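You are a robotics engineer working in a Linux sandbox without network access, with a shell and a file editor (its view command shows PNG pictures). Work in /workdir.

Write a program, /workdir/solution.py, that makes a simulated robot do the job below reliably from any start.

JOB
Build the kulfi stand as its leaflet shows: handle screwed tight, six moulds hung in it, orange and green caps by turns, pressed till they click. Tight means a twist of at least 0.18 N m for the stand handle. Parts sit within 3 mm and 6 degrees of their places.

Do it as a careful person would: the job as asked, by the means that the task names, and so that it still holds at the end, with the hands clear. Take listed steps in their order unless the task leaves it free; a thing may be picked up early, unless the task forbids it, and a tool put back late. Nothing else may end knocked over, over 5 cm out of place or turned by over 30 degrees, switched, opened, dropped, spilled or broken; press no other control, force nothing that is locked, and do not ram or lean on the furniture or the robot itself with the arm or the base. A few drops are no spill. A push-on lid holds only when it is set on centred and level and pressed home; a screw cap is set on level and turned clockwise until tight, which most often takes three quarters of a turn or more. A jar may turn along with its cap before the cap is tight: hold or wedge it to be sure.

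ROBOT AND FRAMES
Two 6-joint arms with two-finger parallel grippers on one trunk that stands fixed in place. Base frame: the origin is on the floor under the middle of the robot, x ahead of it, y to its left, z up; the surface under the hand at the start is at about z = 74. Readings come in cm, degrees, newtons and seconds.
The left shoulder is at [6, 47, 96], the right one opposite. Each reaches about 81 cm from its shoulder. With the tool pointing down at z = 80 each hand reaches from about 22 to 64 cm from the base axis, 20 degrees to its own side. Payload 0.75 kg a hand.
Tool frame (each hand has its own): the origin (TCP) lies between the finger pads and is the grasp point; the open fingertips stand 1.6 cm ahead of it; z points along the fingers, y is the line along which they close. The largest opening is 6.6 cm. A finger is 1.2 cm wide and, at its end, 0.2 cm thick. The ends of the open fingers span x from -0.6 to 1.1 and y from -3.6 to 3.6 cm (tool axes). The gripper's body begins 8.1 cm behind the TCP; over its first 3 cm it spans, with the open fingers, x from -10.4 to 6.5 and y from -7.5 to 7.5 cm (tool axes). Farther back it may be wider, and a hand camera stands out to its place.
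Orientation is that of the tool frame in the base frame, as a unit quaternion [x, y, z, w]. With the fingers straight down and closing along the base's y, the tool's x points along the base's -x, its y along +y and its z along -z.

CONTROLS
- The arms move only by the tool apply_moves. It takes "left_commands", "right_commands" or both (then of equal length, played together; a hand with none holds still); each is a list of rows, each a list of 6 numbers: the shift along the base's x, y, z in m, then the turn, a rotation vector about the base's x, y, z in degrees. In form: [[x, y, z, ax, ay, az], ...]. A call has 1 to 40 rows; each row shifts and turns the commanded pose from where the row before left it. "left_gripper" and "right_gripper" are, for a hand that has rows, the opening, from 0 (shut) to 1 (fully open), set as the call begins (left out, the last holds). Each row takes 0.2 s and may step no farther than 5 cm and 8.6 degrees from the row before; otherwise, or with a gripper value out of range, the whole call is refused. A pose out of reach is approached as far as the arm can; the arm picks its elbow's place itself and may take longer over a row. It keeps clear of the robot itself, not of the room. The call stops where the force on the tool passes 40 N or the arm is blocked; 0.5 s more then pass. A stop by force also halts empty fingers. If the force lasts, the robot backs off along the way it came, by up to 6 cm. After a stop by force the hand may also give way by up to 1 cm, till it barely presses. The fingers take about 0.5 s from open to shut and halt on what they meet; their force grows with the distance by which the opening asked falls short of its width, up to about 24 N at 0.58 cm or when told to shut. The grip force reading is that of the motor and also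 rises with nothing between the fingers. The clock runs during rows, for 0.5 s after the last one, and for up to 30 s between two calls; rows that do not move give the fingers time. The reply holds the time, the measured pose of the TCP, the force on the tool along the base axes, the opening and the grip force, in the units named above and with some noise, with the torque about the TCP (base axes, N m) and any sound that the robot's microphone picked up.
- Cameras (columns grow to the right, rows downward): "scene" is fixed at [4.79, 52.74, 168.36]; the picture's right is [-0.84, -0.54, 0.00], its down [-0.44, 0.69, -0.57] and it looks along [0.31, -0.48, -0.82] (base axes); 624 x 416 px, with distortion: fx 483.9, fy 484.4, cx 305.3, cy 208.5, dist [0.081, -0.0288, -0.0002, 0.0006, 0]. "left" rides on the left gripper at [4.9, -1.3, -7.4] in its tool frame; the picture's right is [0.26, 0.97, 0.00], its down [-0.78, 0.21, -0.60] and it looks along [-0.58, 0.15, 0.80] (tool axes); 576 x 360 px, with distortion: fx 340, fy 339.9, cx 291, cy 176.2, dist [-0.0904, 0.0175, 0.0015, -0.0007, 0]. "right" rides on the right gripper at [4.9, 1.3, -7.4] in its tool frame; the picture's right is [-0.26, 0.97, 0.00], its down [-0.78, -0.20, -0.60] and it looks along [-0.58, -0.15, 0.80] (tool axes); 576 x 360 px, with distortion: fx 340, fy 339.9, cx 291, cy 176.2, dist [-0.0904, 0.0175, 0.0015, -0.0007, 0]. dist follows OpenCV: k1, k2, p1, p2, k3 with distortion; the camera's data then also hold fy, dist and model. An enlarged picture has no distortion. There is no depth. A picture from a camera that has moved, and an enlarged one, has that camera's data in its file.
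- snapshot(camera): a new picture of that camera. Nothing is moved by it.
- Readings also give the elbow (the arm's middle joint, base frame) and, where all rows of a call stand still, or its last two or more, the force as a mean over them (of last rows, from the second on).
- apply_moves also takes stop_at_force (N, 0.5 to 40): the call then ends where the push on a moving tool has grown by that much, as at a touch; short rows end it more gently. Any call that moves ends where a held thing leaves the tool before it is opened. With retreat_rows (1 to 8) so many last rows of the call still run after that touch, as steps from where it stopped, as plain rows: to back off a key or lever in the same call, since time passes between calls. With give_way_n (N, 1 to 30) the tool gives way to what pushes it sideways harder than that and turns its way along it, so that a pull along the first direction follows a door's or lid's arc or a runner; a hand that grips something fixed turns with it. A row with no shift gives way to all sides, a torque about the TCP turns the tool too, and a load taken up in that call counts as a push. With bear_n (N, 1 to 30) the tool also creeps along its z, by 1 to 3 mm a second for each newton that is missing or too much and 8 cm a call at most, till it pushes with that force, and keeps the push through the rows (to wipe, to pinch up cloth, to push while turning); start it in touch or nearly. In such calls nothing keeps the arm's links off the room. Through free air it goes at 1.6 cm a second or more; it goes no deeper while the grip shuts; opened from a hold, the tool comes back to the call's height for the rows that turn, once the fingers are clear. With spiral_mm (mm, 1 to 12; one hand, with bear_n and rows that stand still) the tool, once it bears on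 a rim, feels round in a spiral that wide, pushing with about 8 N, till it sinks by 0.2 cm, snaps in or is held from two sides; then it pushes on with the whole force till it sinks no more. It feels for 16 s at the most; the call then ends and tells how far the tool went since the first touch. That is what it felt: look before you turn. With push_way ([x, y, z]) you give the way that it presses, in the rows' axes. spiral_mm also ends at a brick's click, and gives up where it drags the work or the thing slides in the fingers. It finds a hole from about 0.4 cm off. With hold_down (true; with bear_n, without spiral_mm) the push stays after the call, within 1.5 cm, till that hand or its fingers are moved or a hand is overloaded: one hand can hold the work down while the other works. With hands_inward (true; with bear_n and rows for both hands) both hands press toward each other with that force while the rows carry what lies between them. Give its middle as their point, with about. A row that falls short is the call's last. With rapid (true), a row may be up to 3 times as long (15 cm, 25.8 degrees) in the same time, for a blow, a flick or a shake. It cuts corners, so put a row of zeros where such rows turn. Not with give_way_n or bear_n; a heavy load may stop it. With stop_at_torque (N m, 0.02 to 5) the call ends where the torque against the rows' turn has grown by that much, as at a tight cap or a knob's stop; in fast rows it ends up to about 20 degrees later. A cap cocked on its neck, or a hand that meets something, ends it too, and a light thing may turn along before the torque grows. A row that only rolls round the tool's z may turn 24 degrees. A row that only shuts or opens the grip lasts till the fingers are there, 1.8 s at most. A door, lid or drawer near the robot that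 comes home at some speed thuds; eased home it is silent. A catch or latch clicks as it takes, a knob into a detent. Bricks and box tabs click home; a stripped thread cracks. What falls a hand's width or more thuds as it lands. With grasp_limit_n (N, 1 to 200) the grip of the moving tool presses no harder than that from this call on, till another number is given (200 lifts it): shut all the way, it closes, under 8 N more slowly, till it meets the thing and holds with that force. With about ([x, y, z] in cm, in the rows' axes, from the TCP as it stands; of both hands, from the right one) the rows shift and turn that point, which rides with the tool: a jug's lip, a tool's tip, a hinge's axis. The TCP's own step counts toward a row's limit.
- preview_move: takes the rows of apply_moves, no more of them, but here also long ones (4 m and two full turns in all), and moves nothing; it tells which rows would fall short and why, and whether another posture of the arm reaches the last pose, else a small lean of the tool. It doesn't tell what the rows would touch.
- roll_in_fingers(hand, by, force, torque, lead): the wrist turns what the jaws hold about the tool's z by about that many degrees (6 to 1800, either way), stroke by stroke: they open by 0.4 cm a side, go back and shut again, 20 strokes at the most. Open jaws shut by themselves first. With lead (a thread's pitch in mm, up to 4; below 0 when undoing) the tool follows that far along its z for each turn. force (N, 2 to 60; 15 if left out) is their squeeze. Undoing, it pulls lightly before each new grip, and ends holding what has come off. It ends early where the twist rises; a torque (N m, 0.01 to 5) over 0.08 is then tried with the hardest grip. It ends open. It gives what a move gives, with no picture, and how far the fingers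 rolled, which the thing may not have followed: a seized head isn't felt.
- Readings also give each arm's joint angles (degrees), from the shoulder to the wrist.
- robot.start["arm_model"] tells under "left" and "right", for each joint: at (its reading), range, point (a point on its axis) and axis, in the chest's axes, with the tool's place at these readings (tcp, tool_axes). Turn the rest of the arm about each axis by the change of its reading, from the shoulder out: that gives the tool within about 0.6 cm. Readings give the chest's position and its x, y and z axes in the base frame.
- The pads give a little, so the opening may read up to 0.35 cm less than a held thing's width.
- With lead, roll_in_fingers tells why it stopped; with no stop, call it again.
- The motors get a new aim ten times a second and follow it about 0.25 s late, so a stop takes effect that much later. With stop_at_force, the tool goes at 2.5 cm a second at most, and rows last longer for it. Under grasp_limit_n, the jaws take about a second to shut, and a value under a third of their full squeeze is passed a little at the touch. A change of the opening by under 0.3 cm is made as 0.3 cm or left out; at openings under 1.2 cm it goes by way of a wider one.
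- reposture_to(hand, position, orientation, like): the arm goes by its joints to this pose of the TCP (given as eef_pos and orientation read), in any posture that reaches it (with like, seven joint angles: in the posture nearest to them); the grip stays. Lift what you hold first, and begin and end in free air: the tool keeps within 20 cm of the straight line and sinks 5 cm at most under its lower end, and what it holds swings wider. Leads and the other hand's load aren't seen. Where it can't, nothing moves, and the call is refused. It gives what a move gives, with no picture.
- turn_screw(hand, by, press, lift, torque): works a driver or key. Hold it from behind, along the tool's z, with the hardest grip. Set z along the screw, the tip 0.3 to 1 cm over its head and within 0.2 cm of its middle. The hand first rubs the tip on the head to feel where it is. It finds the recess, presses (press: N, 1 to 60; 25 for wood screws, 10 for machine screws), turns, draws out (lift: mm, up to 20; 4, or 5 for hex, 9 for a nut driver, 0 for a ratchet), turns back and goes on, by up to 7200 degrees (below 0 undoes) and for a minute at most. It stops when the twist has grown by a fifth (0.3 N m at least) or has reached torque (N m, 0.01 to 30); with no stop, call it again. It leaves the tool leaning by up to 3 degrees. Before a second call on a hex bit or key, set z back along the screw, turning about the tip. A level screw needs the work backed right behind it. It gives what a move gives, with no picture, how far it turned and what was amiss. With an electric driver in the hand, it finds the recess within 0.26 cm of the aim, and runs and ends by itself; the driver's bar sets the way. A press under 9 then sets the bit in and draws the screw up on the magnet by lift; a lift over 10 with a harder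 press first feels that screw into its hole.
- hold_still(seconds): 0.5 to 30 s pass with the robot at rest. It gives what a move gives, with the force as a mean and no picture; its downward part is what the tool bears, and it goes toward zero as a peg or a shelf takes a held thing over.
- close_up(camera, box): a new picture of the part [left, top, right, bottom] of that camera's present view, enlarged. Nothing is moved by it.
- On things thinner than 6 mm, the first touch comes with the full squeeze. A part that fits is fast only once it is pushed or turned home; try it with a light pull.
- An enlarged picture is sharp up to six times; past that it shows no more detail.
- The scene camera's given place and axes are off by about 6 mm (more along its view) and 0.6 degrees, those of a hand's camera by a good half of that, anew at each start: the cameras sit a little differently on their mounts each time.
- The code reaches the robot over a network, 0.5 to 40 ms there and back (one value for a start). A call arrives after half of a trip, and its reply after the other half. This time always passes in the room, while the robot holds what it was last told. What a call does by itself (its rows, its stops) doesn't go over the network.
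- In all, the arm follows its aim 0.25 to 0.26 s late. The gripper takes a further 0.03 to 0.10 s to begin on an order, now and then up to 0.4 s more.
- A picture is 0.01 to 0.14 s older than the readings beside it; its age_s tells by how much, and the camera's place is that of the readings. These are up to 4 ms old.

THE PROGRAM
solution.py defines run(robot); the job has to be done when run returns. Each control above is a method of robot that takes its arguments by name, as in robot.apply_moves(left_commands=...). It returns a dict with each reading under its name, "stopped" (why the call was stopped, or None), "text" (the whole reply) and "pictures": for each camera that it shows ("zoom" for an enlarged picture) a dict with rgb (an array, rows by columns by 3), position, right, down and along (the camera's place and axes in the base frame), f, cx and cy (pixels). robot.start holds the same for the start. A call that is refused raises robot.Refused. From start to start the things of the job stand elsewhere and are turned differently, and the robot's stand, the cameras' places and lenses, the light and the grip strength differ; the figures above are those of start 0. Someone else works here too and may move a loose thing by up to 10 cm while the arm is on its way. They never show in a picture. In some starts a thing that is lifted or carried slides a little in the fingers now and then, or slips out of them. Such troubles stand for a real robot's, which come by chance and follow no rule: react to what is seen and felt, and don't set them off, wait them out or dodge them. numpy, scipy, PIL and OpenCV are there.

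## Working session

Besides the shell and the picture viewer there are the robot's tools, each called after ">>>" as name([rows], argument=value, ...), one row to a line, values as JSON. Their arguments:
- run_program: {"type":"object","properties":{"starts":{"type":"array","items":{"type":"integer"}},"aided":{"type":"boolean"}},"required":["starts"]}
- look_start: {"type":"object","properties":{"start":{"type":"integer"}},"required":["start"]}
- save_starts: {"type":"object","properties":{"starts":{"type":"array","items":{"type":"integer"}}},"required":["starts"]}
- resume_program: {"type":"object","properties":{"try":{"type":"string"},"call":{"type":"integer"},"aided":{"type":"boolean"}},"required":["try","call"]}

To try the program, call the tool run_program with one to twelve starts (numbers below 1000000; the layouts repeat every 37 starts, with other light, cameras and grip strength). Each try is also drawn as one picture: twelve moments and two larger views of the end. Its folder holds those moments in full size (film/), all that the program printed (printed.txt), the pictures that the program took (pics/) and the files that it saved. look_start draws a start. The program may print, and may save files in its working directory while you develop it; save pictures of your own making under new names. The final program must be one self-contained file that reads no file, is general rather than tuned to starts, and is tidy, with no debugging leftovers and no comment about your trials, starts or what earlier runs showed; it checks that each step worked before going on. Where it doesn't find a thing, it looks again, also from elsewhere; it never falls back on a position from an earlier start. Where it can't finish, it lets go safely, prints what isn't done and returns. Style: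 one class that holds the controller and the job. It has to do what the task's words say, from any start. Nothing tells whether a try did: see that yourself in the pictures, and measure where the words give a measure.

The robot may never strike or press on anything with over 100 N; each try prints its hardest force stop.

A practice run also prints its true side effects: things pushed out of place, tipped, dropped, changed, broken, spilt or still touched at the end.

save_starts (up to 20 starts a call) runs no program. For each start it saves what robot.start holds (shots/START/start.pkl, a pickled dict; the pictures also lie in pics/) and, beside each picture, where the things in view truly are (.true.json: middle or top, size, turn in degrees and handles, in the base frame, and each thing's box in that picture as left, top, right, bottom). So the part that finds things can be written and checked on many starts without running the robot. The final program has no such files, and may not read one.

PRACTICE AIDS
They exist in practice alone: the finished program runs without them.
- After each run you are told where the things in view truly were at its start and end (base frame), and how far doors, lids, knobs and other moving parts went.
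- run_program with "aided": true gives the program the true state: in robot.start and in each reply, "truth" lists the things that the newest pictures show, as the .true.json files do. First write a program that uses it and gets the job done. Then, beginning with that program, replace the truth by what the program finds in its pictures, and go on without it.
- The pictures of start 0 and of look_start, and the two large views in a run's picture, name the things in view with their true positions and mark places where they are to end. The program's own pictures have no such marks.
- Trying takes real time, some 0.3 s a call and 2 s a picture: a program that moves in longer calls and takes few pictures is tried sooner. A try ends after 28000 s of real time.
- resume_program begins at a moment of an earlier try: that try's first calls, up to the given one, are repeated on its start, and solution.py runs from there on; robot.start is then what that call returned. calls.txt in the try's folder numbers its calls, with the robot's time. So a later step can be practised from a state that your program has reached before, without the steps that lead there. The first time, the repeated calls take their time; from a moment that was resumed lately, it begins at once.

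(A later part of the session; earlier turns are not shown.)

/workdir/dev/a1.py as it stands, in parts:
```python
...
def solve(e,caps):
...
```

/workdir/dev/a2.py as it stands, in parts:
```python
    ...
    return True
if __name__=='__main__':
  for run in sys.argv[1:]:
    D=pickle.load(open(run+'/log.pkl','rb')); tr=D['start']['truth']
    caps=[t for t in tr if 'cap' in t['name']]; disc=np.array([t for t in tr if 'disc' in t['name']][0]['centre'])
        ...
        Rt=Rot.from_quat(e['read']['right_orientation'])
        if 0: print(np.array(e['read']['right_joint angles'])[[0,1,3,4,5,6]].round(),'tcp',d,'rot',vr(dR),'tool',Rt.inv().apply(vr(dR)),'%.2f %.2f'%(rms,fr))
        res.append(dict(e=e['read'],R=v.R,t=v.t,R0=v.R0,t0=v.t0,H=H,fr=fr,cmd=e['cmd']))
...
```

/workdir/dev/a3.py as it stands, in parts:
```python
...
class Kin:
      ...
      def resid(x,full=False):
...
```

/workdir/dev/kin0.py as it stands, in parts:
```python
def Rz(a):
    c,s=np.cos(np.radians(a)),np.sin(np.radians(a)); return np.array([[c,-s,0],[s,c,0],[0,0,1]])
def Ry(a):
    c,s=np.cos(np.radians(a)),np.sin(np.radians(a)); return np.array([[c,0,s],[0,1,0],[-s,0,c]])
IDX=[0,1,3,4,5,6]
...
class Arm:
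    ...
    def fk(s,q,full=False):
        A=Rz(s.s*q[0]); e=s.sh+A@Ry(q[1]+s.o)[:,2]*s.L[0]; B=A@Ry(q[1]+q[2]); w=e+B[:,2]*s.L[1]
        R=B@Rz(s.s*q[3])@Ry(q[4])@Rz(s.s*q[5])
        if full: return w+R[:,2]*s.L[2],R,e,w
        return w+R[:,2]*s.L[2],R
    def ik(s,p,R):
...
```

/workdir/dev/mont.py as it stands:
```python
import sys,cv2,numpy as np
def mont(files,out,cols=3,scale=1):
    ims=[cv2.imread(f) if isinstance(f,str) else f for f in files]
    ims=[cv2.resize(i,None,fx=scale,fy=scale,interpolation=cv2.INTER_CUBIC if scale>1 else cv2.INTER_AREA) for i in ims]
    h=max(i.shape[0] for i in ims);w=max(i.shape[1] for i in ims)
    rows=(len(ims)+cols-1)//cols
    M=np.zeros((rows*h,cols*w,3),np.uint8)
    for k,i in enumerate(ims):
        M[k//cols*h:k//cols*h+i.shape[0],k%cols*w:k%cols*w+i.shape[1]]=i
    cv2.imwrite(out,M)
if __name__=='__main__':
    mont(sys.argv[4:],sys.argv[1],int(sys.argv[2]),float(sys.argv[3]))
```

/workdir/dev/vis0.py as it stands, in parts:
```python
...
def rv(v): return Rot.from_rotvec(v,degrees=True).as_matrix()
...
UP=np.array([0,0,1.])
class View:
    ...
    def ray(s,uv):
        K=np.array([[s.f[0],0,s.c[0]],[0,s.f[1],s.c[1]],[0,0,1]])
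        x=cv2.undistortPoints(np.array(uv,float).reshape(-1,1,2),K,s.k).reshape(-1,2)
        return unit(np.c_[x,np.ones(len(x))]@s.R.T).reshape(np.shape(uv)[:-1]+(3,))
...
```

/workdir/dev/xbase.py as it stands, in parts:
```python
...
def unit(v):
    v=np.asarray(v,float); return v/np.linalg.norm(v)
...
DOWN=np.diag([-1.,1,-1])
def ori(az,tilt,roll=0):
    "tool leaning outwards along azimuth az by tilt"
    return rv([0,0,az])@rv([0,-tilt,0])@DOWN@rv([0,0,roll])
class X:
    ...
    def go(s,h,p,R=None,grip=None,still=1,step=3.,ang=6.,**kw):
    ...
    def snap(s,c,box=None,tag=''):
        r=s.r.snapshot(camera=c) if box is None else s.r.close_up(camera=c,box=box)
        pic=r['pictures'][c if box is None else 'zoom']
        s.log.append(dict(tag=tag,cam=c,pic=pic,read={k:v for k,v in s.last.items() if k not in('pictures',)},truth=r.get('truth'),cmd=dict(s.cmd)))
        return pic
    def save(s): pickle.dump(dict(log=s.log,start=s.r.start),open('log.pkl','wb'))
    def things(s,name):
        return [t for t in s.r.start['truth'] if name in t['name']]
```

```bash
cd /workdir; sed -n 2,25p runs/005_start10/printed.txt | cut -c1-150; cat >> dev/a3.py <<'E'
    E=resid(x,True)
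    for f,r,e in zip(F,res,E):
        J=np.r_[np.cross(f[4],f[1]-f[3]).T*np.pi/180,f[4].T]
        print(f[0].round(),e,'dq',np.linalg.solve(J,e),'%.2f'%r['fr'],f[5][3:])
E
python3 dev/a3.py runs/005_start0
```

```text
0 [ -3.   6. 103.  49.  58.  96.] [-1. -1.  1.  1. -1.  1.] [ 0.33  1.19 -0.63 -2.18  0.42  1.96]
1 [ 69.  52.  36. -39. 105. 141.] [ 1.  1. -1. -1.  1.  1.] [ 0.25  0.04  0.43 -0.64  0.62 -0.57]
2 [ 71.  11. 114. -36.  72.  83.] [ 1. -1.  1.  1. -1. -1.] [ 0.13  0.57  0.33 -0.05  0.21 -0.29]
3 [24.  2. 99.  3. 75. 23.] [-1. -1. -1.  1.  1. -1.] [ 0.03  0.65  1.01  0.07 -0.14  0.2 ]
4 [  19.   31.   57.  -16.   93. -118.] [-1.  1. -1. -1.  1. -1.] [ 0.02  1.27 -2.13  0.36  2.72 -0.45]
5 [ 39.  15.  61.  -3. 105.  28.] [ 1. -1.  1.  1.  1.  1.] [-0.18  1.62 -0.18  0.07 -0.05 -0.29]
6 [  43.   46.   19.  -44.  114. -144.] [ 1.  1. -1. -1.  1. -1.] [-0.75  0.82 -3.81  3.97  4.09 17.25]
7 [ 19.   3. 125. -37.  21. -94.] [-1. -1.  1.  1. -1.  1.] [-2.09 -1.04  1.75 16.06 -1.19  0.9 ]
8 [ 22. -16. 147.  24.  11. -12.] [ 1. -1.  1.  1. -1.  1.] [  4.67  -2.09   3.23 -42.09  -3.44  63.26]
9 [  22.   -1.   87.   -4.   65. -153.] [-1.  1. -1. -1.  1. -1.] [-1.76 -0.49 -0.25  5.26  3.43 14.68]
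10 [  45.   47.   36.  -35.   93. -165.] [ 1.  1. -1. -1.  1. -1.] [-0.47  2.45 -5.84  3.69  6.32 16.1 ]
11 [ 22.   4. 104.  14.  49.  77.] [-1. -1.  1.  1. -1.  1.] [ 2.75  0.93 -0.71 -6.81  3.65 24.92]
12 [ 16.   6.  71.  -6. 100. -54.] [-1.  1. -1. -1.  1. -1.] [-0.47 -3.3   5.95  1.72 -4.86 17.91]
13 [ 53.   1.  87. -15.  78. 127.] [ 1. -1.  1. -1. -1.  1.] [ 1.84  2.03 -3.78 -1.55  7.05 19.76]
14 [  8.  12.  89.  14.  90. -13.] [-1.  1.  1.  1.  1. -1.] [ 1.03 -4.58  4.71 -1.63 -4.38 19.35]
15 [   5.   15.   96.   10.   60. -133.] [-1.  1.  1. -1. -1. -1.] [-2.01 -1.71  2.44  5.57  1.14 13.45]
16 [ 21.  13. 102.  19.  45.  73.] [ 1. -1.  1.  1. -1.  1.] [ 2.49 -1.17  0.35 -7.56  2.72 25.73]
17 [  -3.   23.   74.   24.   73. -159.] [-1.  1. -1.  1.  1. -1.] [-1.68 -0.3   1.45  4.05  3.01 15.5 ]
18 [ 32.  23.  81. -22.  73. -86.] [ 1.  1.  1. -1. -1.  1.] [-1.07 -1.91  4.87  4.13 -3.66 15.96]
19 [ 14.  -9. 144.  68.  19. -44.] [-1. -1.  1.  1. -1.  1.] [ 4.46 -2.6   3.37 -1.86 -6.83 23.19]
20 [ 51. -12. 118. -48.  70. -67.] [ 1. -1. -1. -1.  1. -1.] [-0.4  -2.7   2.23  3.92 -2.44 14.89]
21 [ 40.  -9. 116. -14.  47.  91.] [-1.  1. -1.  1. -1.  1.] [ 4.24 -0.13 -0.2  -6.23  5.46 25.42]
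22 [ 30.  -8. 145. -31.   4.  66.] [-1.  1.  1. -1. -1. -1.] [  5.63  -0.96   1.99 -42.4    6.44  64.5 ]
23 [ 44.   2. 130. -91.  39. -73.] [ 1.  1. -1. -1.  1. -1.] [-0.56 -3.7   0.9   9.77 -3.64  8.59]
fk err [0.06 0.07 0.07]
0 off [ 1.56 -0.81  1.09 -2.75 -2.65 -2.51] mount [-0.15 -0.1   0.35 -0.22 -0.39 -0.01] sag [0. 0. 0. 0. 0. 0.] [0. 0. 0.] rms [0.17 0.29 0.25 0.42 0.39 0.17]
1 off [ 1.63 -1.46  2.16 -2.88 -2.6  -2.43] mount [-0.2  -0.05  0.39 -0.32 -0.36 -0.02] sag [-0.    0.41 -1.02  2.22  0.   -0.19] [0. 0. 0.] rms [0.13 0.32 0.2  0.42 0.35 0.15]
2 off [ 0.95  0.18 -0.14 -2.85 -2.49 -3.1 ] mount [-0.22 -0.02  0.38 -0.09 -0.27 -0.03] sag [-0.   -0.07 -0.03  0.66  0.04  0.36] [-0.81  0.12 -0.06] rms [0.1  0.17 0.18 0.43 0.32 0.11]
[ 69.  52.  36. -40. 106. 140.] [-0.05 -0.09 -0.16 -0.1   0.11  0.28] dq [ 0.02 -0.59  1.44  0.14 -0.72  0.27] 0.62 [ 0.2  -0.08  0.02]
[ 54.  41.  50.  -9. 115.  72.] [ 0.04  0.01 -0.04 -0.11  0.01 -0.02] dq [-0.01  0.21 -0.26 -0.07  0.16 -0.01] 0.64 [ 0.09 -0.12 -0.02]
[  72.    2.  136.  -73.   58. -132.] [ 0.02 -0.2  -0.06  0.17  0.06 -0.08] dq [-0.2  -0.22  0.41 -0.19 -0.25  0.31] 0.60 [ 0.17 -0.18  0.04]
[ 43.  16.  68. -24. 106. -76.] [-0.02  0.31  0.03 -0.54 -0.1   0.09] dq [ 0.51  0.6  -0.77 -0.47  0.57  0.15] 0.67 [ 0.07 -0.03  0.  ]
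[ 12. -15. 126.  32.  39. 121.] [ 0.01  0.06  0.05 -0.15  0.01  0.03] dq [ 0.19  0.02 -0.17 -0.41  0.05  0.43] 0.60 [-0.07  0.1   0.  ]
[ 18. -10. 109.  15.  63.  83.] [ 0.09 -0.03  0.09  0.15  0.18 -0.23] dq [-0.18  0.15 -0.31  0.16  0.27  0.11] 0.57 [-0.02  0.09  0.02]
[ -9.  23.  73.  26. 117.  -2.] [ 0.15  0.05  0.2  -0.03 -0.02  0.04] dq [ 0.11  0.25 -0.8   0.13  0.44  0.33] 0.66 [-0.13 -0.11  0.02]
[ 12.  -2. 119.  28.  65.  20.] [ 0.03 -0.05  0.06  0.07  0.07 -0.15] dq [-0.14 -0.03 -0.07  0.06  0.15  0.04] 0.54 [-0.09  0.02  0.02]
[ 20.  -6. 129.   9.  50.  -5.] [-0.02 -0.05  0.01  0.04  0.04 -0.16] dq [-0.1  -0.07  0.06  0.05  0.03  0.03] 0.57 [-0.03  0.08  0.01]
[ 20. -15. 112.  -5.  81. -29.] [-0.08 -0.05 -0.11  0.17 -0.09 -0.23] dq [-0.14 -0.23  0.42  0.12 -0.33  0.11] 0.59 [ 0.    0.05 -0.  ]
[  3.  -4. 106.  37.  78.  39.] [ 0.05  0.1   0.1  -0.19  0.02 -0.03] dq [ 0.26  0.05 -0.33 -0.22  0.06  0.45] 0.58 [-0.14  0.02  0.02]
[ 64.   8.  83. -22.  81. 162.] [-0.05 -0.01 -0.18 -0.13  0.01  0.05] dq [ 0.07  0.    0.33 -0.07 -0.2   0.1 ] 0.66 [ 0.13 -0.    0.02]
[ 53.   2.  86. -16.  79. 128.] [-0.07  0.02 -0.22 -0.14 -0.03  0.06] dq [ 0.15 -0.01  0.44 -0.14 -0.29  0.18] 0.63 [0.12 0.03 0.02]
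[ 46.  46.  56. -15.  99.  81.] [ 0.08  0.05  0.03 -0.05 -0.04 -0.17] dq [-0.02  0.27 -0.55 -0.02  0.32  0.08] 0.65 [ 0.12 -0.1  -0.02]
[ -8.   9. 101.  42.  79.  71.] [ 0.12 -0.15  0.08  0.36 -0.04  0.03] dq [-0.33  0.28 -0.37  0.27  0.38 -0.28] 0.64 [-0.15 -0.05  0.  ]
[ 51.  54.  13. -28. 118. 151.] [-0.04 -0.02  1.1   2.33 -1.83  0.1 ] dq [  0.01 -25.16  47.88   6.62 -22.59  13.85] 0.66 [ 0.13 -0.05  0.02]
[ 18.  -0.  83.  17.  86. 131.] [-0.18  0.15  0.08 -0.08 -0.35  0.13] dq [ 0.39 -0.4   0.33 -0.23 -0.3   0.15] 0.64 [-0.05  0.03 -0.  ]
[ 52.  -2. 121. -33.  46. 158.] [ 0.03 -0.08 -0.04  0.07  0.01 -0.14] dq [-0.13 -0.03  0.12 -0.01 -0.12  0.09] 0.57 [0.13 0.01 0.02]
[35.  6. 94.  9. 82. 58.] [ 0.01  0.12 -0.02 -0.32  0.   -0.14] dq [ 0.26  0.25 -0.3  -0.25  0.17  0.48] 0.59 [-0.    0.02  0.  ]
[-1. 11. 94. 36. 92. 48.] [-0.14 -0.13  0.12  0.36 -0.57  0.1 ] dq [-0.32 -0.54  0.57  0.22 -0.19 -0.75] 0.58 [-0.14 -0.06  0.01]
[ 28.  32.  60.  11.  98. 100.] [ 0.06 -0.03  0.16  0.22 -0.12 -0.11] dq [-0.13 -0.12 -0.12  0.13  0.03 -0.01] 0.54 [-0.01 -0.06 -0.01]
[   0.  -13.   98.   12.   70. -163.] [ 0.05 -0.09  0.01  0.27 -0.05  0.08] dq [-0.38  0.06 -0.02  0.47 -0.   -0.46] 0.67 [-0.08  0.08 -0.02]
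[ 43.  43.  34.  -4. 112. 104.] [-0.01  0.19 -0.05 -0.26 -0.01  0.08] dq [ 0.23  0.76 -1.28 -0.21  0.69  0.07] 0.62 [ 0.07 -0.06 -0.01]
[ 55.  -7.  99. -16.  75. 142.] [-0.04 -0.01 -0.18 -0.12  0.03 -0.01] dq [ 0.06  0.03  0.29 -0.07 -0.18  0.14] 0.62 [0.11 0.02 0.02]
[ 23.  -2. 118.   3.  42. 130.] [-0.01  0.03  0.08 -0.06 -0.16  0.05] dq [ 0.11 -0.11  0.   -0.2  -0.01  0.16] 0.51 [0.03 0.08 0.01]
[ 44. -15. 113.   2.  77.  48.] [ 0.02 -0.01 -0.05 -0.14  0.09 -0.13] dq [-0.01  0.14 -0.04 -0.05  0.05  0.13] 0.61 [0.03 0.06 0.  ]
[ 60.   4. 120. -38.  57. 152.] [ 0.06 -0.18 -0.03  0.31  0.03 -0.13] dq [-0.33 -0.28  0.39  0.02 -0.45  0.01] 0.60 [ 0.16 -0.07  0.02]
[ 10.  10.  67.  25. 102.  64.] [-0.16  0.91  0.13 -1.25 -0.28  0.02] dq [ 1.9   0.11 -0.78 -1.31 -0.1   1.69] 0.61 [-0.08  0.03  0.01]
[ 60.  32.  76. -31.  79. 167.] [ 0.04 -0.09 -0.05  0.02  0.01 -0.03] dq [-0.09 -0.07  0.23 -0.01 -0.18  0.04] 0.63 [ 0.16 -0.09  0.02]
[ 70.  10.  93. -34. 112. -33.] [-0.05  0.   -0.13 -0.19 -0.17 -0.07] dq [ 0.13  0.13  0.2  -0.04 -0.04  0.35] 0.61 [ 0.14 -0.13 -0.01]
[  42.   44.   41.  -34.  105. -159.] [ 0.17 -0.21  0.1   0.49  0.01 -0.31] dq [-0.41 -0.11 -0.18  0.37 -0.06 -0.04] 0.63 [ 0.14 -0.08  0.03]
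[  33.    2.  116.  -27.   49. -121.] [ 0.18 -0.03 -0.   -0.02  0.47 -0.  ] dq [-0.35  0.39 -0.64  0.63  0.39 -0.88] 0.53 [0.06 0.02 0.  ]
[ 48.  17.  85. -20.  78. 167.] [-0.03 -0.05 -0.03  0.04 -0.09 -0.02] dq [ 0.   -0.15  0.29 -0.06 -0.21  0.11] 0.60 [ 0.11 -0.05  0.02]
[ 39.  41.  53. -12. 100. 140.] [ 0.02 -0.07  0.15  0.35 -0.2  -0.02] dq [-0.12 -0.45  0.45  0.13 -0.39 -0.03] 0.61 [ 0.09 -0.11 -0.  ]
[  31.   -5.   84.  -13.   87. -135.] [ 0.29  0.22 -0.04 -0.25  0.41  0.17] dq [ 0.05  0.98 -1.09  0.03  0.56 -0.25] 0.69 [ 0.03  0.04 -0.  ]
[ 46.  19.  66. -30. 110. -78.] [-0.1   0.33 -0.01 -0.59 -0.23  0.12] dq [ 0.6   0.5  -0.51 -0.53  0.46  0.25] 0.65 [ 0.1  -0.06  0.01]
[ 25.   1.  89.  11.  75. 100.] [-0.06  0.07  0.04 -0.07 -0.09 -0.04] dq [ 0.19 -0.09  0.03 -0.15 -0.03  0.23] 0.58 [-0.01  0.07  0.01]
[  25.  -18.  125.   -2.   38. -164.] [-0.18  0.02  0.05 -0.17 -0.43  0.03] dq [ 0.4  -0.47  0.45 -0.82 -0.28  0.77] 0.62 [-0.01  0.13 -0.01]
[ 22.  10.  77. -17.  94. -91.] [ 0.06  0.07  0.1  -0.02 -0.08  0.05] dq [ 0.08  0.11 -0.34 -0.05  0.16 -0.02] 0.64 [ 0.04 -0.01  0.  ]
[  70.   36.   60.  -50.  108. -110.] [ 0.18 -0.03 -0.18 -0.17  0.36  0.1 ] dq [-0.24  0.2  -0.06  0.13 -0.19 -0.36] 0.66 [ 0.18 -0.1   0.03]
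[  70.   25.   98.  -45.   72. -161.] [ 0.01 -0.18  0.04  0.2  -0.05 -0.03] dq [-0.1  -0.38  0.54 -0.09 -0.31  0.22] 0.61 [ 0.17 -0.14  0.03]
[ 50.  40.  39. -13. 104. 122.] [-0.1   0.07 -0.08 -0.12 -0.1   0.15] dq [ 0.19 -0.13  0.42 -0.14 -0.25  0.07] 0.62 [ 0.1  -0.04  0.  ]
[ 66.   8. 124. -55.  74. -26.] [-0.02 -0.14 -0.05 -0.01 -0.05 -0.08] dq [-0.05 -0.09  0.3  -0.08 -0.08  0.21] 0.54 [ 0.16 -0.13 -0.02]
[ 22.  -0. 115.   4.  66. -26.] [ 0.03 -0.12 -0.03  0.3   0.01 -0.01] dq [-0.38 -0.07  0.15  0.31 -0.15 -0.51] 0.56 [-0.04  0.04  0.  ]
[  55.   -2.  120.  -51.   52. -144.] [ 0.01  0.03 -0.11 -0.28  0.01 -0.15] dq [ 0.11  0.32 -0.12 -0.14  0.26  0.21] 0.61 [ 0.16 -0.04  0.03]
[  48.   48.   48.  -33.  108. -122.] [ 0.19  0.   -0.1  -0.07  0.55  0.13] dq [-0.22  0.7  -1.15  0.07  0.51 -0.83] 0.64 [ 0.12 -0.13  0.03]
[ 55.  23.  67. -21.  84. 159.] [-0.05  0.03 -0.14 -0.11 -0.01  0.08] dq [ 0.09  0.03  0.24 -0.08 -0.16  0.07] 0.65 [ 0.12 -0.02  0.02]
[  28.   -2.  118.  -20.   42. -126.] [ 0.18  0.    0.03 -0.11  0.34  0.01] dq [-0.18  0.39 -0.65  0.41  0.51 -0.59] 0.57 [ 0.03  0.08 -0.  ]
[ 18.   2.  77.   4. 117. -16.] [-0.12  0.03  0.02 -0.06 -0.19 -0.05] dq [ 0.15 -0.31  0.31 -0.07 -0.17  0.19] 0.63 [-0.03 -0.04  0.01]
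[ 42.   6.  71. -10. 117.  -7.] [-0.14  0.24 -0.06 -0.43 -0.21 -0.09] dq [ 0.63  0.16 -0.02 -0.32  0.09  0.66] 0.63 [ 0.04 -0.02 -0.01]
[ 12.  20.  76.   4.  98. -60.] [ 0.11  0.01  0.12 -0.01 -0.01  0.02] dq [-0.01  0.2  -0.53 -0.02  0.32 -0.01] 0.64 [-0.06 -0.04  0.01]
[  46.    1.  118.  -43.   50. -111.] [-0.17 -0.09  0.06  0.11 -0.57  0.04] dq [ 0.26 -0.5   0.74 -0.82 -0.27  0.98] 0.54 [ 0.11 -0.01  0.01]
```

```bash
cd /workdir
cat > dev/ba0.py <<'E'
from vis0 import *
from scipy.optimize import least_squares
from scipy.sparse import coo_matrix
from scipy.sparse.csgraph import connected_components
exec(open('/workdir/dev/kin0.py').read())
def feats(v):
    g=cv2.cvtColor(v.rgb,cv2.COLOR_RGB2GRAY)
    m=cv2.erode((cv2.GaussianBlur(g,(0,0),1.5)>42).astype(np.uint8),np.ones((1,1)))
    m=v.mask
    k,d=cv2.SIFT_create(1500,contrastThreshold=0.012,enable_precise_upscale=True).detectAndCompute(g,m)
    d=np.sqrt(d/d.sum(1,keepdims=True)); uv=np.array([p.pt for p in k])
    return v.ray(uv)@v.R,d,np.array([p.size for p in k])
def tracks(F,pairs):
    off=np.cumsum([0]+[len(f[0]) for f in F]); E=[]
    for i,j in pairs:
        S=F[i][1]@F[j][1].T; b=S.argmax(1); top=np.sort(S,1)[:,-2:]; a=np.arange(len(b))
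        ok=(S.argmax(0)[b]==a)&((1-top[:,1])<0.6*(1-top[:,0])); a,b=a[ok],b[ok]
        if len(a)<15: continue
        x,y=F[i][0][a],F[j][0][b]
        _,m=cv2.findEssentialMat(x[:,:2]/x[:,2:],y[:,:2]/y[:,2:],np.eye(3),cv2.RANSAC,0.999,1/340)
        if m is None or m.sum()<12: continue
        m=m.ravel()>0; E.append(np.c_[a[m]+off[i],b[m]+off[j]])
    E=np.concatenate(E); n=off[-1]
    _,lab=connected_components(coo_matrix((np.ones(len(E)),E.T),(n,n)),directed=False)
    view=np.repeat(np.arange(len(F)),np.diff(off)); cnt=np.bincount(lab)
    dup=np.bincount(np.unique(lab*len(F)+view)//len(F))
    ok=(cnt[lab]>=3)&(dup[lab]==cnt[lab])
    return view[ok],np.unique(lab[ok],return_inverse=True)[1],np.concatenate([f[0] for f in F])[ok],np.concatenate([f[2] for f in F])[ok]
def reproj(Rs,ts,view,tr,ray,w,dist=None):
    d=np.einsum('nij,nj->ni',Rs[view],ray); c=ts[view]; n=tr.max()+1
    M=(np.eye(3)-d[:,:,None]*d[:,None,:])*w[:,None,None]
    A=np.stack([np.bincount(tr,m,n) for m in M.reshape(-1,9).T],1).reshape(-1,3,3)+1e-9*np.eye(3)
    b=np.stack([np.bincount(tr,m,n) for m in np.einsum('nij,nj->in',M,c)],1)
    X=np.linalg.solve(A,b[...,None])[...,0]; e=X[tr]-c; r=np.linalg.norm(e,axis=1)
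    return (e/r[:,None]-d)*340,r,X
def adjust(poses,sig,view,tr,ray,size,x=None,scales=(20,8,3,1.5,1,0.7,0.7,0.7,0.7)):
    if x is None: x=np.zeros(len(sig))
    w=np.ones(len(tr)); r=np.full(len(tr),40.); w0=1/(1+(size/6)**2)
    for sc in scales:
        for k in range(3):
            e,r,X=reproj(*poses(x),view,tr,ray,w/r**2); r=np.clip(r,10,300); w=w0/(1+(e*e).sum(1)/sc**2)
        e=reproj(*poses(x),view,tr,ray,w/r**2)[0]; sw=np.sqrt(w)[:,None]/sc
        J=np.stack([((reproj(*poses(x+d),view,tr,ray,w/r**2)[0]-e)*sw).ravel()/0.01 for d in np.eye(len(x))*0.01],1)
        H=J.T@J+np.diag(1/sig**2); x=x-np.linalg.solve(H,J.T@(e*sw).ravel()+x/sig**2)
    e,r,X=reproj(*poses(x),view,tr,ray,w/r**2)
    return x,e,X,np.sqrt(np.diag(np.linalg.inv(H))),w0
def fmask(vs):
    m=np.percentile([cv2.cvtColor(v.rgb,cv2.COLOR_RGB2GRAY) for v in vs],85,axis=0)>105
    m=cv2.morphologyEx(m.astype(np.uint8),cv2.MORPH_OPEN,np.ones((5,5)))
    return cv2.erode(m,np.ones((13,13)))
def fkx(arm,q,x):
    "x: 6 offsets, 3 base, 6 mount, 3 base tilt, 3 lengths, 6 sag, 6 backlash, 4 axis tilts"
    x=np.r_[x,np.zeros(40-len(x))]; s=arm.s
    p,R,e,w=arm.fk(q,True); A=Rz(s*q[0]); B=A@Ry(q[1]+q[2]); C=B@Rz(s*q[3])
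    axs=[s*UP,A[:,1],A[:,1],s*B[:,2],C[:,1],s*R[:,2]]; pts=[arm.sh,arm.sh,e,w,w,w]
    com=p-R[:,2]*11-R[:,0]*1.5
    tau=np.array([np.cross(com-pts[i],-UP)@axs[i] for i in range(6)])/np.array([30,30,30,9,9,1.5])
    q=q+x[:6]+x[21:27]*tau+x[27:33]*np.tanh(tau*8)
    A=rv(x[15:18])@Rz(s*q[0])@rv([x[33],0,0]); e=arm.sh+x[6:9]+A@Ry(q[1]+arm.o)[:,2]*(arm.L[0]+x[18]); B=A@Ry(q[1])@rv([x[34],0,0])@Ry(q[2]); w=e+B[:,2]*(arm.L[1]+x[19])
    R=B@Rz(s*q[3])@rv([x[35],0,0])@Ry(q[4])@rv([x[36],0,0])@Rz(s*q[5])
    return w+R[:,2]*arm.L[2],R
def exactq(arm,read,h,v):
    return np.array(read[h+'_joint angles'])[IDX]
def campose(arm,q,v,x):
    p,R=arm.fk(q); p2,R2=fkx(arm,q,x)
    return R2@rv(x[12:15])@R.T@v.R0, p2+R2@(R.T@(v.t0-p)+x[9:12])
if __name__=='__main__':
    run=sys.argv[1]; h='right'; arm=Arm(h)
    D=pickle.load(open(run+'/log.pkl','rb')); L=D['log']
    vs=[View(e['pic']) for e in L]; m=fmask(vs)
    for v in vs: v.mask=m
    qs=[exactq(arm,e['read'],h,v) for e,v in zip(L,vs)]
    F=[feats(v) for v in vs]; print(np.mean([len(f[0]) for f in F]))
    pairs=[(i,j) for i in range(len(vs)) for j in range(i) if np.linalg.norm(vs[i].t-vs[j].t)<22]
    T=tracks(F,pairs); print(len(T[0]),T[1].max(),np.bincount(T[0]))
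    def poses(x):
        P=[campose(arm,q,v,x) for q,v in zip(qs,vs)]; return np.array([p[0] for p in P]),np.array([p[1] for p in P])
    base=np.r_[1,2,2,4,4,4,[1]*3,[.4]*3,[.4]*3]; z=1e-4
    x=np.zeros(37)
    for name,ex in dict(base=[z]*22,tilt=[1,1,z]+[z]*19,len=[z]*3+[.5,.5,z]+[z]*16,sag=[z]*6+[1]*6+[z]*10,back=[z]*12+[1]*6+[z]*4,axes=[z]*18+[.5]*4,all=[1,1,z,.5,.5,z]+[1]*12+[.5]*4).items():
        x[15:]=0
        x,e,X,sd,w0=adjust(poses,np.r_[base,ex],*T,x=x,**({} if name=='base' else dict(scales=(1,.7,.7))))
        en=np.linalg.norm(e,axis=1)
        print(name,'med %.3f'%np.median(en),'in %.3f'%(en<1).mean(),x[:15],'\n   ',x[15:][np.array(ex)>z])
        if name in('base','all'): print(np.array([np.median(en[T[0]==i]) if (T[0]==i).any() else 0 for i in range(len(vs))]))
E
time python3 dev/ba0.py runs/005_start0
```

```text
570.5714285714286
10340 1834 [143 303 222 177  94  54 166  47  76 377 122 227 122 195  54 280 141 190  15 168  60 184 139  24  80 126 310 184 188 308 178  60 339 203 374  18 247  87 147 177 129  33  33 136  23  99  77 382  89
 174 181  64  63 109 223 154 273 121 138 104 113  22 181  18  30 153 297 226  66  23]
base med 0.393 in 0.758 [ 0.05  0.16 -0.48 -2.97 -2.45 -3.28 -0.13  0.61  0.34 -0.21 -0.08  0.49 -0.15 -0.34 -0.01] 
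    []
[0.36 0.27 0.31 0.56 0.5  1.44 0.47 0.75 0.68 0.32 0.3  0.29 0.59 0.43 0.4  0.39 0.44 0.37 1.14 9.78 0.6  0.54 0.42 0.77 0.5  0.44 0.3  0.48 0.43 0.36 0.35 2.12 0.3  0.29 0.33 0.33 0.38 0.31 0.51
 0.32 0.43 0.42 1.28 0.47 1.66 0.32 0.97 0.27 0.76 0.26 0.45 1.07 0.59 0.61 0.4  0.42 0.39 0.29 0.4  0.43 0.63 2.25 0.36 0.45 1.49 0.51 0.3  0.38 0.59 1.23]
tilt med 0.398 in 0.755 [ 0.19  0.16 -0.48 -2.97 -2.45 -3.28 -0.29  0.63  0.4  -0.21 -0.08  0.49 -0.15 -0.34 -0.  ] 
    [1.32 0.55]
len med 0.398 in 0.756 [ 0.26  0.17 -0.48 -2.97 -2.44 -3.28 -0.42  0.69  0.43 -0.22 -0.09  0.43 -0.15 -0.34 -0.  ] 
    [-0.13 -0.1 ]
sag med 0.384 in 0.757 [ 0.25  0.21 -0.46 -3.01 -2.45 -3.28 -0.42  0.69  0.43 -0.22 -0.09  0.46 -0.16 -0.32 -0.  ] 
    [ 0.   -0.03  0.04  0.11 -0.11  0.04]
back med 0.387 in 0.758 [ 0.26  0.08 -0.3  -3.   -2.44 -3.3  -0.42  0.69  0.43 -0.22 -0.09  0.47 -0.15 -0.33  0.01] 
    [ 0.    0.02 -0.08  0.04 -0.03  0.02]
axes med 0.390 in 0.756 [ 0.25  0.12 -0.51 -2.95 -2.44 -3.25 -0.41  0.69  0.43 -0.22 -0.09  0.46 -0.15 -0.31 -0.02] 
    [-0.02 -0.05 -0.06 -0.01]
all med 0.381 in 0.760 [ 0.16  0.11 -0.38 -3.   -2.44 -3.27 -0.22  0.62  0.38 -0.24 -0.1   0.43 -0.16 -0.32 -0.01] 
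    [ 1.31  0.47 -0.12 -0.1   0.   -0.02  0.06  0.09 -0.07 -0.04  0.    0.03 -0.09  0.01 -0.02  0.02  0.05 -0.05 -0.02  0.01]
[0.36 0.26 0.32 0.4  0.52 1.46 0.5  0.7  1.1  0.31 0.31 0.29 0.5  0.39 0.36 0.4  0.35 0.35 0.53 9.31 0.73 0.49 0.49 0.66 0.51 0.35 0.31 0.43 0.37 0.35 0.35 2.59 0.34 0.29 0.31 0.39 0.38 0.31 0.41
 0.32 0.44 0.47 1.12 0.44 1.6  0.33 0.57 0.28 0.94 0.28 0.47 0.65 0.56 0.59 0.37 0.42 0.37 0.33 0.35 0.51 0.62 1.98 0.38 0.52 1.53 0.44 0.29 0.34 0.51 1.83]
real	1m16.594s
user	1m58.330s
sys	0m1.303s
```

```bash
cd /workdir
cat > dev/e3.py <<'E'
def look_q(arm,h,target,dist,az,el,roll,up=0.3):
    "camera looks at target from direction az, el (el from vertical)"
    s=arm.s; c=np.array([4.9,1.3*s,-7.4]); ray=unit(unit([-0.58,-0.15*s,0.80])+up*np.array([0.78,0.2*s,0.6]))
    R0=DOWN; d0=R0@ray; A=Rot.align_vectors([[0,0,-1]],[d0])[0].as_matrix()
    R=Rz(az)@Ry(-el)@Rz(roll)@A@R0
    p=np.array(target)-R@ray*dist-R@c
    return p,R
def run(robot):
    x=X(robot); arms={h:Arm(h) for h in('left','right')}
    def Q(h): return np.array(x.last[h+'_joint angles'])[IDX]
    def rep(h,p,R,low=86):
        S=arms[h].ik(np.array(p,float),R); S=[q for q in S if q[4]>15]
        pts=np.array([p+R@[a,b,c] for a in(-11,7) for b in(-8,8) for c in(-8,-20)]+[p+2*R[:,2]])
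        if not S or pts[:,2].min()<low: print('skip',p); return False
        q=min(S,key=lambda a:abs(a-Q(h)).sum()); t=x.last['time_s']
        try: x.last=robot.reposture_to(hand=h,position=list(p),orientation=list(Rot.from_matrix(R).as_quat()),like=list(np.insert(q,2,0)))
        except robot.Refused as e: print('refused',e); return False
        x.cmd[h]=(np.array(p,float),R); print(h,q.round(),Q(h)-q,x.last['stopped'],round(x.last['time_s']-t,1),[l for l in x.last['text'].split('\n') if l.split(':')[0] not in robot.start and 'allow' not in l])
        x.last=robot.hold_still(seconds=0.5); return True
    rep('right',[30,-45,108],ori(0,0))
    foot=np.array(x.things('foot')[0]['centre'])
    for h,c in(('left',[50,22,76]),('right',[52,-18,76])):
        s=arms[h].s
        for az,el,roll,dist in((0,25,0,50),(-30,30,40,48),(30,30,-40,48),(0,45,0,42),(30,15,30,42),(-30,15,-40,42),(0,30,70,45),(0,30,-70,45)):
            if rep(h,*look_q(arms[h],h,c,dist,az+s*25,el,roll)): x.snap(h,tag='cal')
        if h=='left':
            for g in(0,0.33,0.67,1):
                x.go(h,x.cmd[h][0],grip=g,still=4); x.snap(h,tag='finger')
            T=x.things('sleeve')+x.things('handle')+[t for t in x.things('mould') if t['tilt']>45][:1]+[t for t in x.things('mould') if t['tilt']<45][:1]+x.things('foot')
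        else: T=x.things('foot')+x.things('disc')+x.things('cap')[:1]
        for t in T:
            for az,el,roll in((0,10,0),(-50,45,0),(50,45,0),(0,60,0)):
                c=np.array(t['centre']); az+=np.degrees(np.arctan2(c[1]+47*s,c[0]-6))
                if rep(h,*look_q(arms[h],h,c,27 if el<50 else 36,az,el,roll,0.15)):
                    x.snap(h,tag=t['name']); r=340*max(t['size'])/2/27+25
                    x.snap(h,box=[int(291-r*1.6),int(max(0,126-r)),int(291+r*1.6),int(126+r)],tag=t['name'])
        if h=='left': rep(h,[30,50,108],ori(0,0))
    rep('right',[30,-25,108],ori(30,0))
    for roll,g in((0,1),(90,1),(90,0),(45,1),(170,1)):
        rep('left',[36,18,104],ori(-45,0,0)@Rz(roll)); x.go('left',x.cmd['left'][0],grip=g,still=4)
        if roll==0: rep('right',*look_q(arms['right'],'right',[36,18,110],42,75,85,0,0.1))
        x.snap('right',tag='grip'); x.snap('right',box=[130,10,450,210],tag='grip');x.snap('scene',tag='grip')
    x.save()
    print('\n'*3000)
E
cat dev/xbase.py dev/kin0.py dev/e3.py > solution.py
```

```text
(no output)
```

>>> run_program(starts=[2], aided=true)

```text
start 2: the program ran to its end; ended at 166 s after 195 calls; force stops 0; side effects: none; picture: runs/006_start2/film.png
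truly, at the start (base frame, cm): kulfi stand foot middle [54.9, 2.1, 79.1], turned -130.0 degrees; black sleeve middle [36.7, 30.0, 77.7], turned 78.0 degrees; holed disc middle [61.9, -31.6, 75.8], turned -6.0 degrees; kulfi mould middle [49.9, 34.2, 79.5], turned 88.0 degrees; kulfi mould middle [57.9, 33.9, 79.5], turned 88.0 degrees; kulfi mould middle [65.7, 40.4, 79.1], turned -53.0 degrees; kulfi mould middle [49.3, 13.5, 75.7], turned -4.0 degrees; kulfi mould middle [62.0, 17.8, 79.1], turned -16.0 degrees; kulfi mould middle [65.6, 25.7, 79.5], turned 88.0 degrees; stand handle middle [43.3, 23.5, 76.1], turned 147.0 degrees; orange cap middle [34.4, -17.4, 75.6], turned -62.0 degrees; green cap middle [36.4, -32.9, 75.6], turned 89.0 degrees; orange cap middle [34.7, -25.3, 75.6], turned -171.0 degrees; green cap middle [43.1, -12.8, 75.6], turned 2.0 degrees; orange cap middle [43.7, -25.2, 75.6], turned 89.0 degrees; green cap middle [43.9, -34.9, 75.6], turned 165.0 degrees
truly, at the end (base frame, cm): kulfi stand foot middle [54.9, 2.1, 79.1], turned -130.0 degrees; black sleeve middle [36.7, 30.0, 77.7], turned 78.0 degrees; holed disc middle [61.9, -31.6, 75.8], turned -6.0 degrees; kulfi mould middle [49.9, 34.2, 79.5], turned 88.0 degrees; kulfi mould middle [57.9, 33.9, 79.5], turned 88.0 degrees; kulfi mould middle [65.7, 40.4, 79.1], turned -53.0 degrees; kulfi mould middle [49.3, 13.5, 75.7], turned -4.0 degrees; kulfi mould middle [62.0, 17.8, 79.1], turned -16.0 degrees; kulfi mould middle [65.6, 25.7, 79.5], turned 88.0 degrees; stand handle middle [43.3, 23.5, 76.1], turned 147.0 degrees; orange cap middle [34.4, -17.4, 75.6], turned -62.0 degrees; green cap middle [36.4, -32.9, 75.6], turned 89.0 degrees; orange cap middle [34.7, -25.3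, 75.6], turned -171.0 degrees; green cap middle [43.1, -12.8, 75.6], turned 2.0 degrees; orange cap middle [43.7, -25.2, 75.6], turned 89.0 degrees; mould board middle [53.3, 30.1, 77.4], turned -92.0 degrees
```

```bash
cd /workdir; cut -c1-170 runs/006_start2/printed.txt | grep . | head -70; cat > dev/show.py <<'E'
import sys,pickle; from mont import mont
D=pickle.load(open(sys.argv[1]+'/log.pkl','rb'))
mont([e['pic']['rgb'][...,::-1].copy() for e in D['log'] if eval(sys.argv[2],dict(e=e,tag=e['tag'],cam=e['cam'],zoom='dist' not in e['pic']))],'tmp/a.png',int(sys.argv[3]),float(sys.argv[4]))
E
python3 dev/show.py runs/006_start2 "zoom and cam=='left'" 3 1
```

```text
right [  5. -22. 109.   0.  94.   5.] [ 0.14  1.54 -0.27  0.1  -0.27  0.04] None 1.5 []
left [28. -4. 78.  5. 99.  3.] [ 0.26  1.91 -0.12 -0.21  0.14  0.35] None 1.3 []
left [  1.   0.  84.  24.  98. -15.] [ 0.33  0.17 -0.19 -0.75  0.21  0.1 ] None 1.2 []
left [ 54.   5.  75. -15. 101.  18.] [-0.25  0.2   0.88  0.35 -0.11 -0.09] None 1.8 []
left [ 30. -29. 131.   3.  53.   2.] [ 0.45  1.49 -0.29 -0.57  0.3   0.7 ] None 1.8 []
left [28. 10. 73. 11. 89. 62.] [ 0.19  0.07  1.   -0.11 -0.15 -0.32] None 1.8 []
left [ 31.  17.  63.  -9. 100. -64.] [-0.17  0.13  1.    0.08 -0.31  0.44] None 2.4 []
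left [ 13. -22. 116.  28.  66.  46.] [ 0.11  1.75 -0.29 -0.14  0.33 -0.62] None 2.1 []
left [ 48. -12. 102. -23.  80. -41.] [-0.13 -0.04  0.99  0.32 -0.32  0.38] None 1.8 []
left [ 25.   9. 101.   6.  88.  -6.] [ 0.22  0.02  0.87 -0.44 -0.39 -0.53] None 1.3 []
left [ -2.  -3. 125.  21.  63. -94.] [ 0.26  1.78 -0.19 -0.31  0.08  0.4 ] None 1.8 []
left [ 59. -12. 135. -21.  48.  90.] [-0.17  1.56 -0.16  0.16  0.19 -0.01] None 3.1 []
refused it found no way there; nothing moved
left [29. 27. 77.  6. 94. -4.] [ 0.25  0.28  0.81 -0.28 -0.2   0.39] None 2.0 []
left [  8.  12. 109.  21.  62. -88.] [ 0.2   2.43 -0.42 -0.35  0.29  0.22] None 1.8 []
left [ 54.   4. 121. -20.  45.  82.] [-0.42  1.92 -0.11  0.63  0.02 -0.7 ] None 2.9 []
left [ 18. -41. 162.  28.  32. -38.] [ 0.63  0.8  -0.16 -0.47  0.    0.85] None 2.2 []
skip [47.7  15.08 93.67]
left [ 19.  29.  83.  20.  70. -79.] [-0.19  0.14  1.02  0.14 -0.4   0.15] None 2.3 []
left [ 54.  21.  97. -17.  50.  73.] [-0.23  2.66 -0.46  0.45  0.46 -0.48] None 2.7 []
left [ 31. -14. 145.  32.  20. -39.] [ 0.32  1.76 -0.41 -0.72  0.29  0.71] None 2.1 []
left [ 13.  29.  67.   6. 102.  -3.] [ 0.31  0.06  1.19 -0.03 -0.69 -0.25] None 2.4 []
left [ -7.  12. 102.  20.  69. -84.] [ 0.27  2.4  -0.37 -0.5   0.23  0.07] None 1.7 []
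left [ 37.   3. 114. -18.  52.  78.] [-0.34  2.07 -0.25  0.46  0.09 -0.66] None 2.8 []
left [  4. -41. 155.  22.  38. -30.] [ 0.11  1.09 -0.25 -0.13  0.31  0.18] None 2.1 []
skip [53.44  3.81 97.07]
skip [55.71 14.21 92.54]
left [ 56.  41.  55. -13.  70.  63.] [-0.16  0.31  1.07  0.24 -0.26 -0.43] None 2.7 []
left [ 38.   2. 119.  20.  28. -23.] [ 0.26  2.25 -0.47 -0.53  0.54  0.53] None 2.0 []
left [ -7. -22. 108.  -0.  94.  -7.] [ 0.23  1.44  0.79  0.2  -0.23 -0.27] None 2.0 []
right [ 32.   4.  69.   4. 101.   7.] [-0.28  0.02  0.98 -0.01 -0.35 -0.21] None 1.5 []
right [ 55.  15.  62. -15. 104.  19.] [-0.35 -0.02  1.08  0.74 -0.53 -0.52] None 1.1 []
right [ 7.  5. 78. 24. 97. -9.] [ 0.3   2.25 -0.15 -0.46  0.11  0.21] None 1.6 []
right [ 36. -21. 125.   0.  50.   9.] [-0.3   1.68 -0.5   0.5   0.71 -0.73] None 1.6 []
right [ 33.  31.  40.  -7. 111. -54.] [ 0.16  0.35  0.78  0.28 -0.23  0.28] None 2.4 []
right [31. 15. 67. 11. 86. 74.] [ 0.05  2.64 -0.34 -0.1   0.57 -0.52] None 2.4 []
right [ 50.  -4.  94. -23.  81. -39.] [-0.16  2.04 -0.28  0.4   0.33  0.48] None 2.2 []
right [ 20. -16. 111.  25.  62.  53.] [ 0.14  1.87 -0.25 -0.21  0.53 -0.44] None 1.8 []
skip [53.52  0.33 97.07]
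right [ 57.  50.  38. -12.  78.  61.] [-0.26  0.4   0.85  0.48 -0.19 -0.04] None 2.2 []
skip [56.25 -9.96 92.54]
right [ 41.   7. 113.  19.  30. -22.] [ 0.13  2.31 -0.16  0.08  0.26 -0.08] None 2.2 []
skip [ 59.82 -32.45  93.77]
right [ 31.  26.  88. -16.  53.  71.] [ 0.04  0.22  0.96  0.56 -0.48 -0.42] None 1.9 []
right [ -2.  35.  72.  20.  74. -76.] [ 0.04  0.38  0.75 -0.19 -0.22  0.11] None 2.6 []
right [  9.  -8. 139.  31.  20. -36.] [-0.19  1.84 -0.27  0.08  0.4  -0.54] None 2.1 []
right [43. 21. 87.  6. 90. -5.] [-0.1   0.24  0.98  0.   -0.57 -0.05] None 2.1 []
right [ 70.  -0. 127. -22.  43.  86.] [-0.07  1.97 -0.31  0.12  0.37 -0.18] None 1.8 []
right [ 20.   8. 116.  21.  60. -91.] [ 0.19  0.16  0.76 -0.19 -0.35  0.16] None 3.0 []
right [ 26. -50. 166.  28.  38. -42.] [-0.01  1.01 -0.29 -0.24  0.24 -0.53] None 1.9 []
right [43. -6. 94.  0. 93. 13.] [-0.31  0.14  0.75  0.4  -0.2  -0.41] None 2.1 []
left [44. 11. 79. -0. 90. -1.] [-0.33  0.27  0.84  0.1   0.19 -0.13] None 1.7 []
right [ 40. -18. 111.  46.  52. -59.] [ 0.05  1.77 -0.19 -0.44  0.5   0.39] None 1.6 []
left [ 44.  11.  79.  -0.  90. -91.] [-0.03  0.37  0.64 -0.1  -0.01  0.17] None 1.9 []
left [ 44.  11.  79.  -0.  90. -91.] [-0.03  0.37  0.64  0.   -0.01 -0.13] None 0.7 []
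left [ 44.  11.  79.  -0.  90. -46.] [-0.03  0.37  0.64 -0.1  -0.01 -0.43] None 1.3 []
left [  44.   11.   79.   -0.   90. -171.] [-0.03  0.37  0.54 -0.1  -0.01  0.37] None 2.3 []
```

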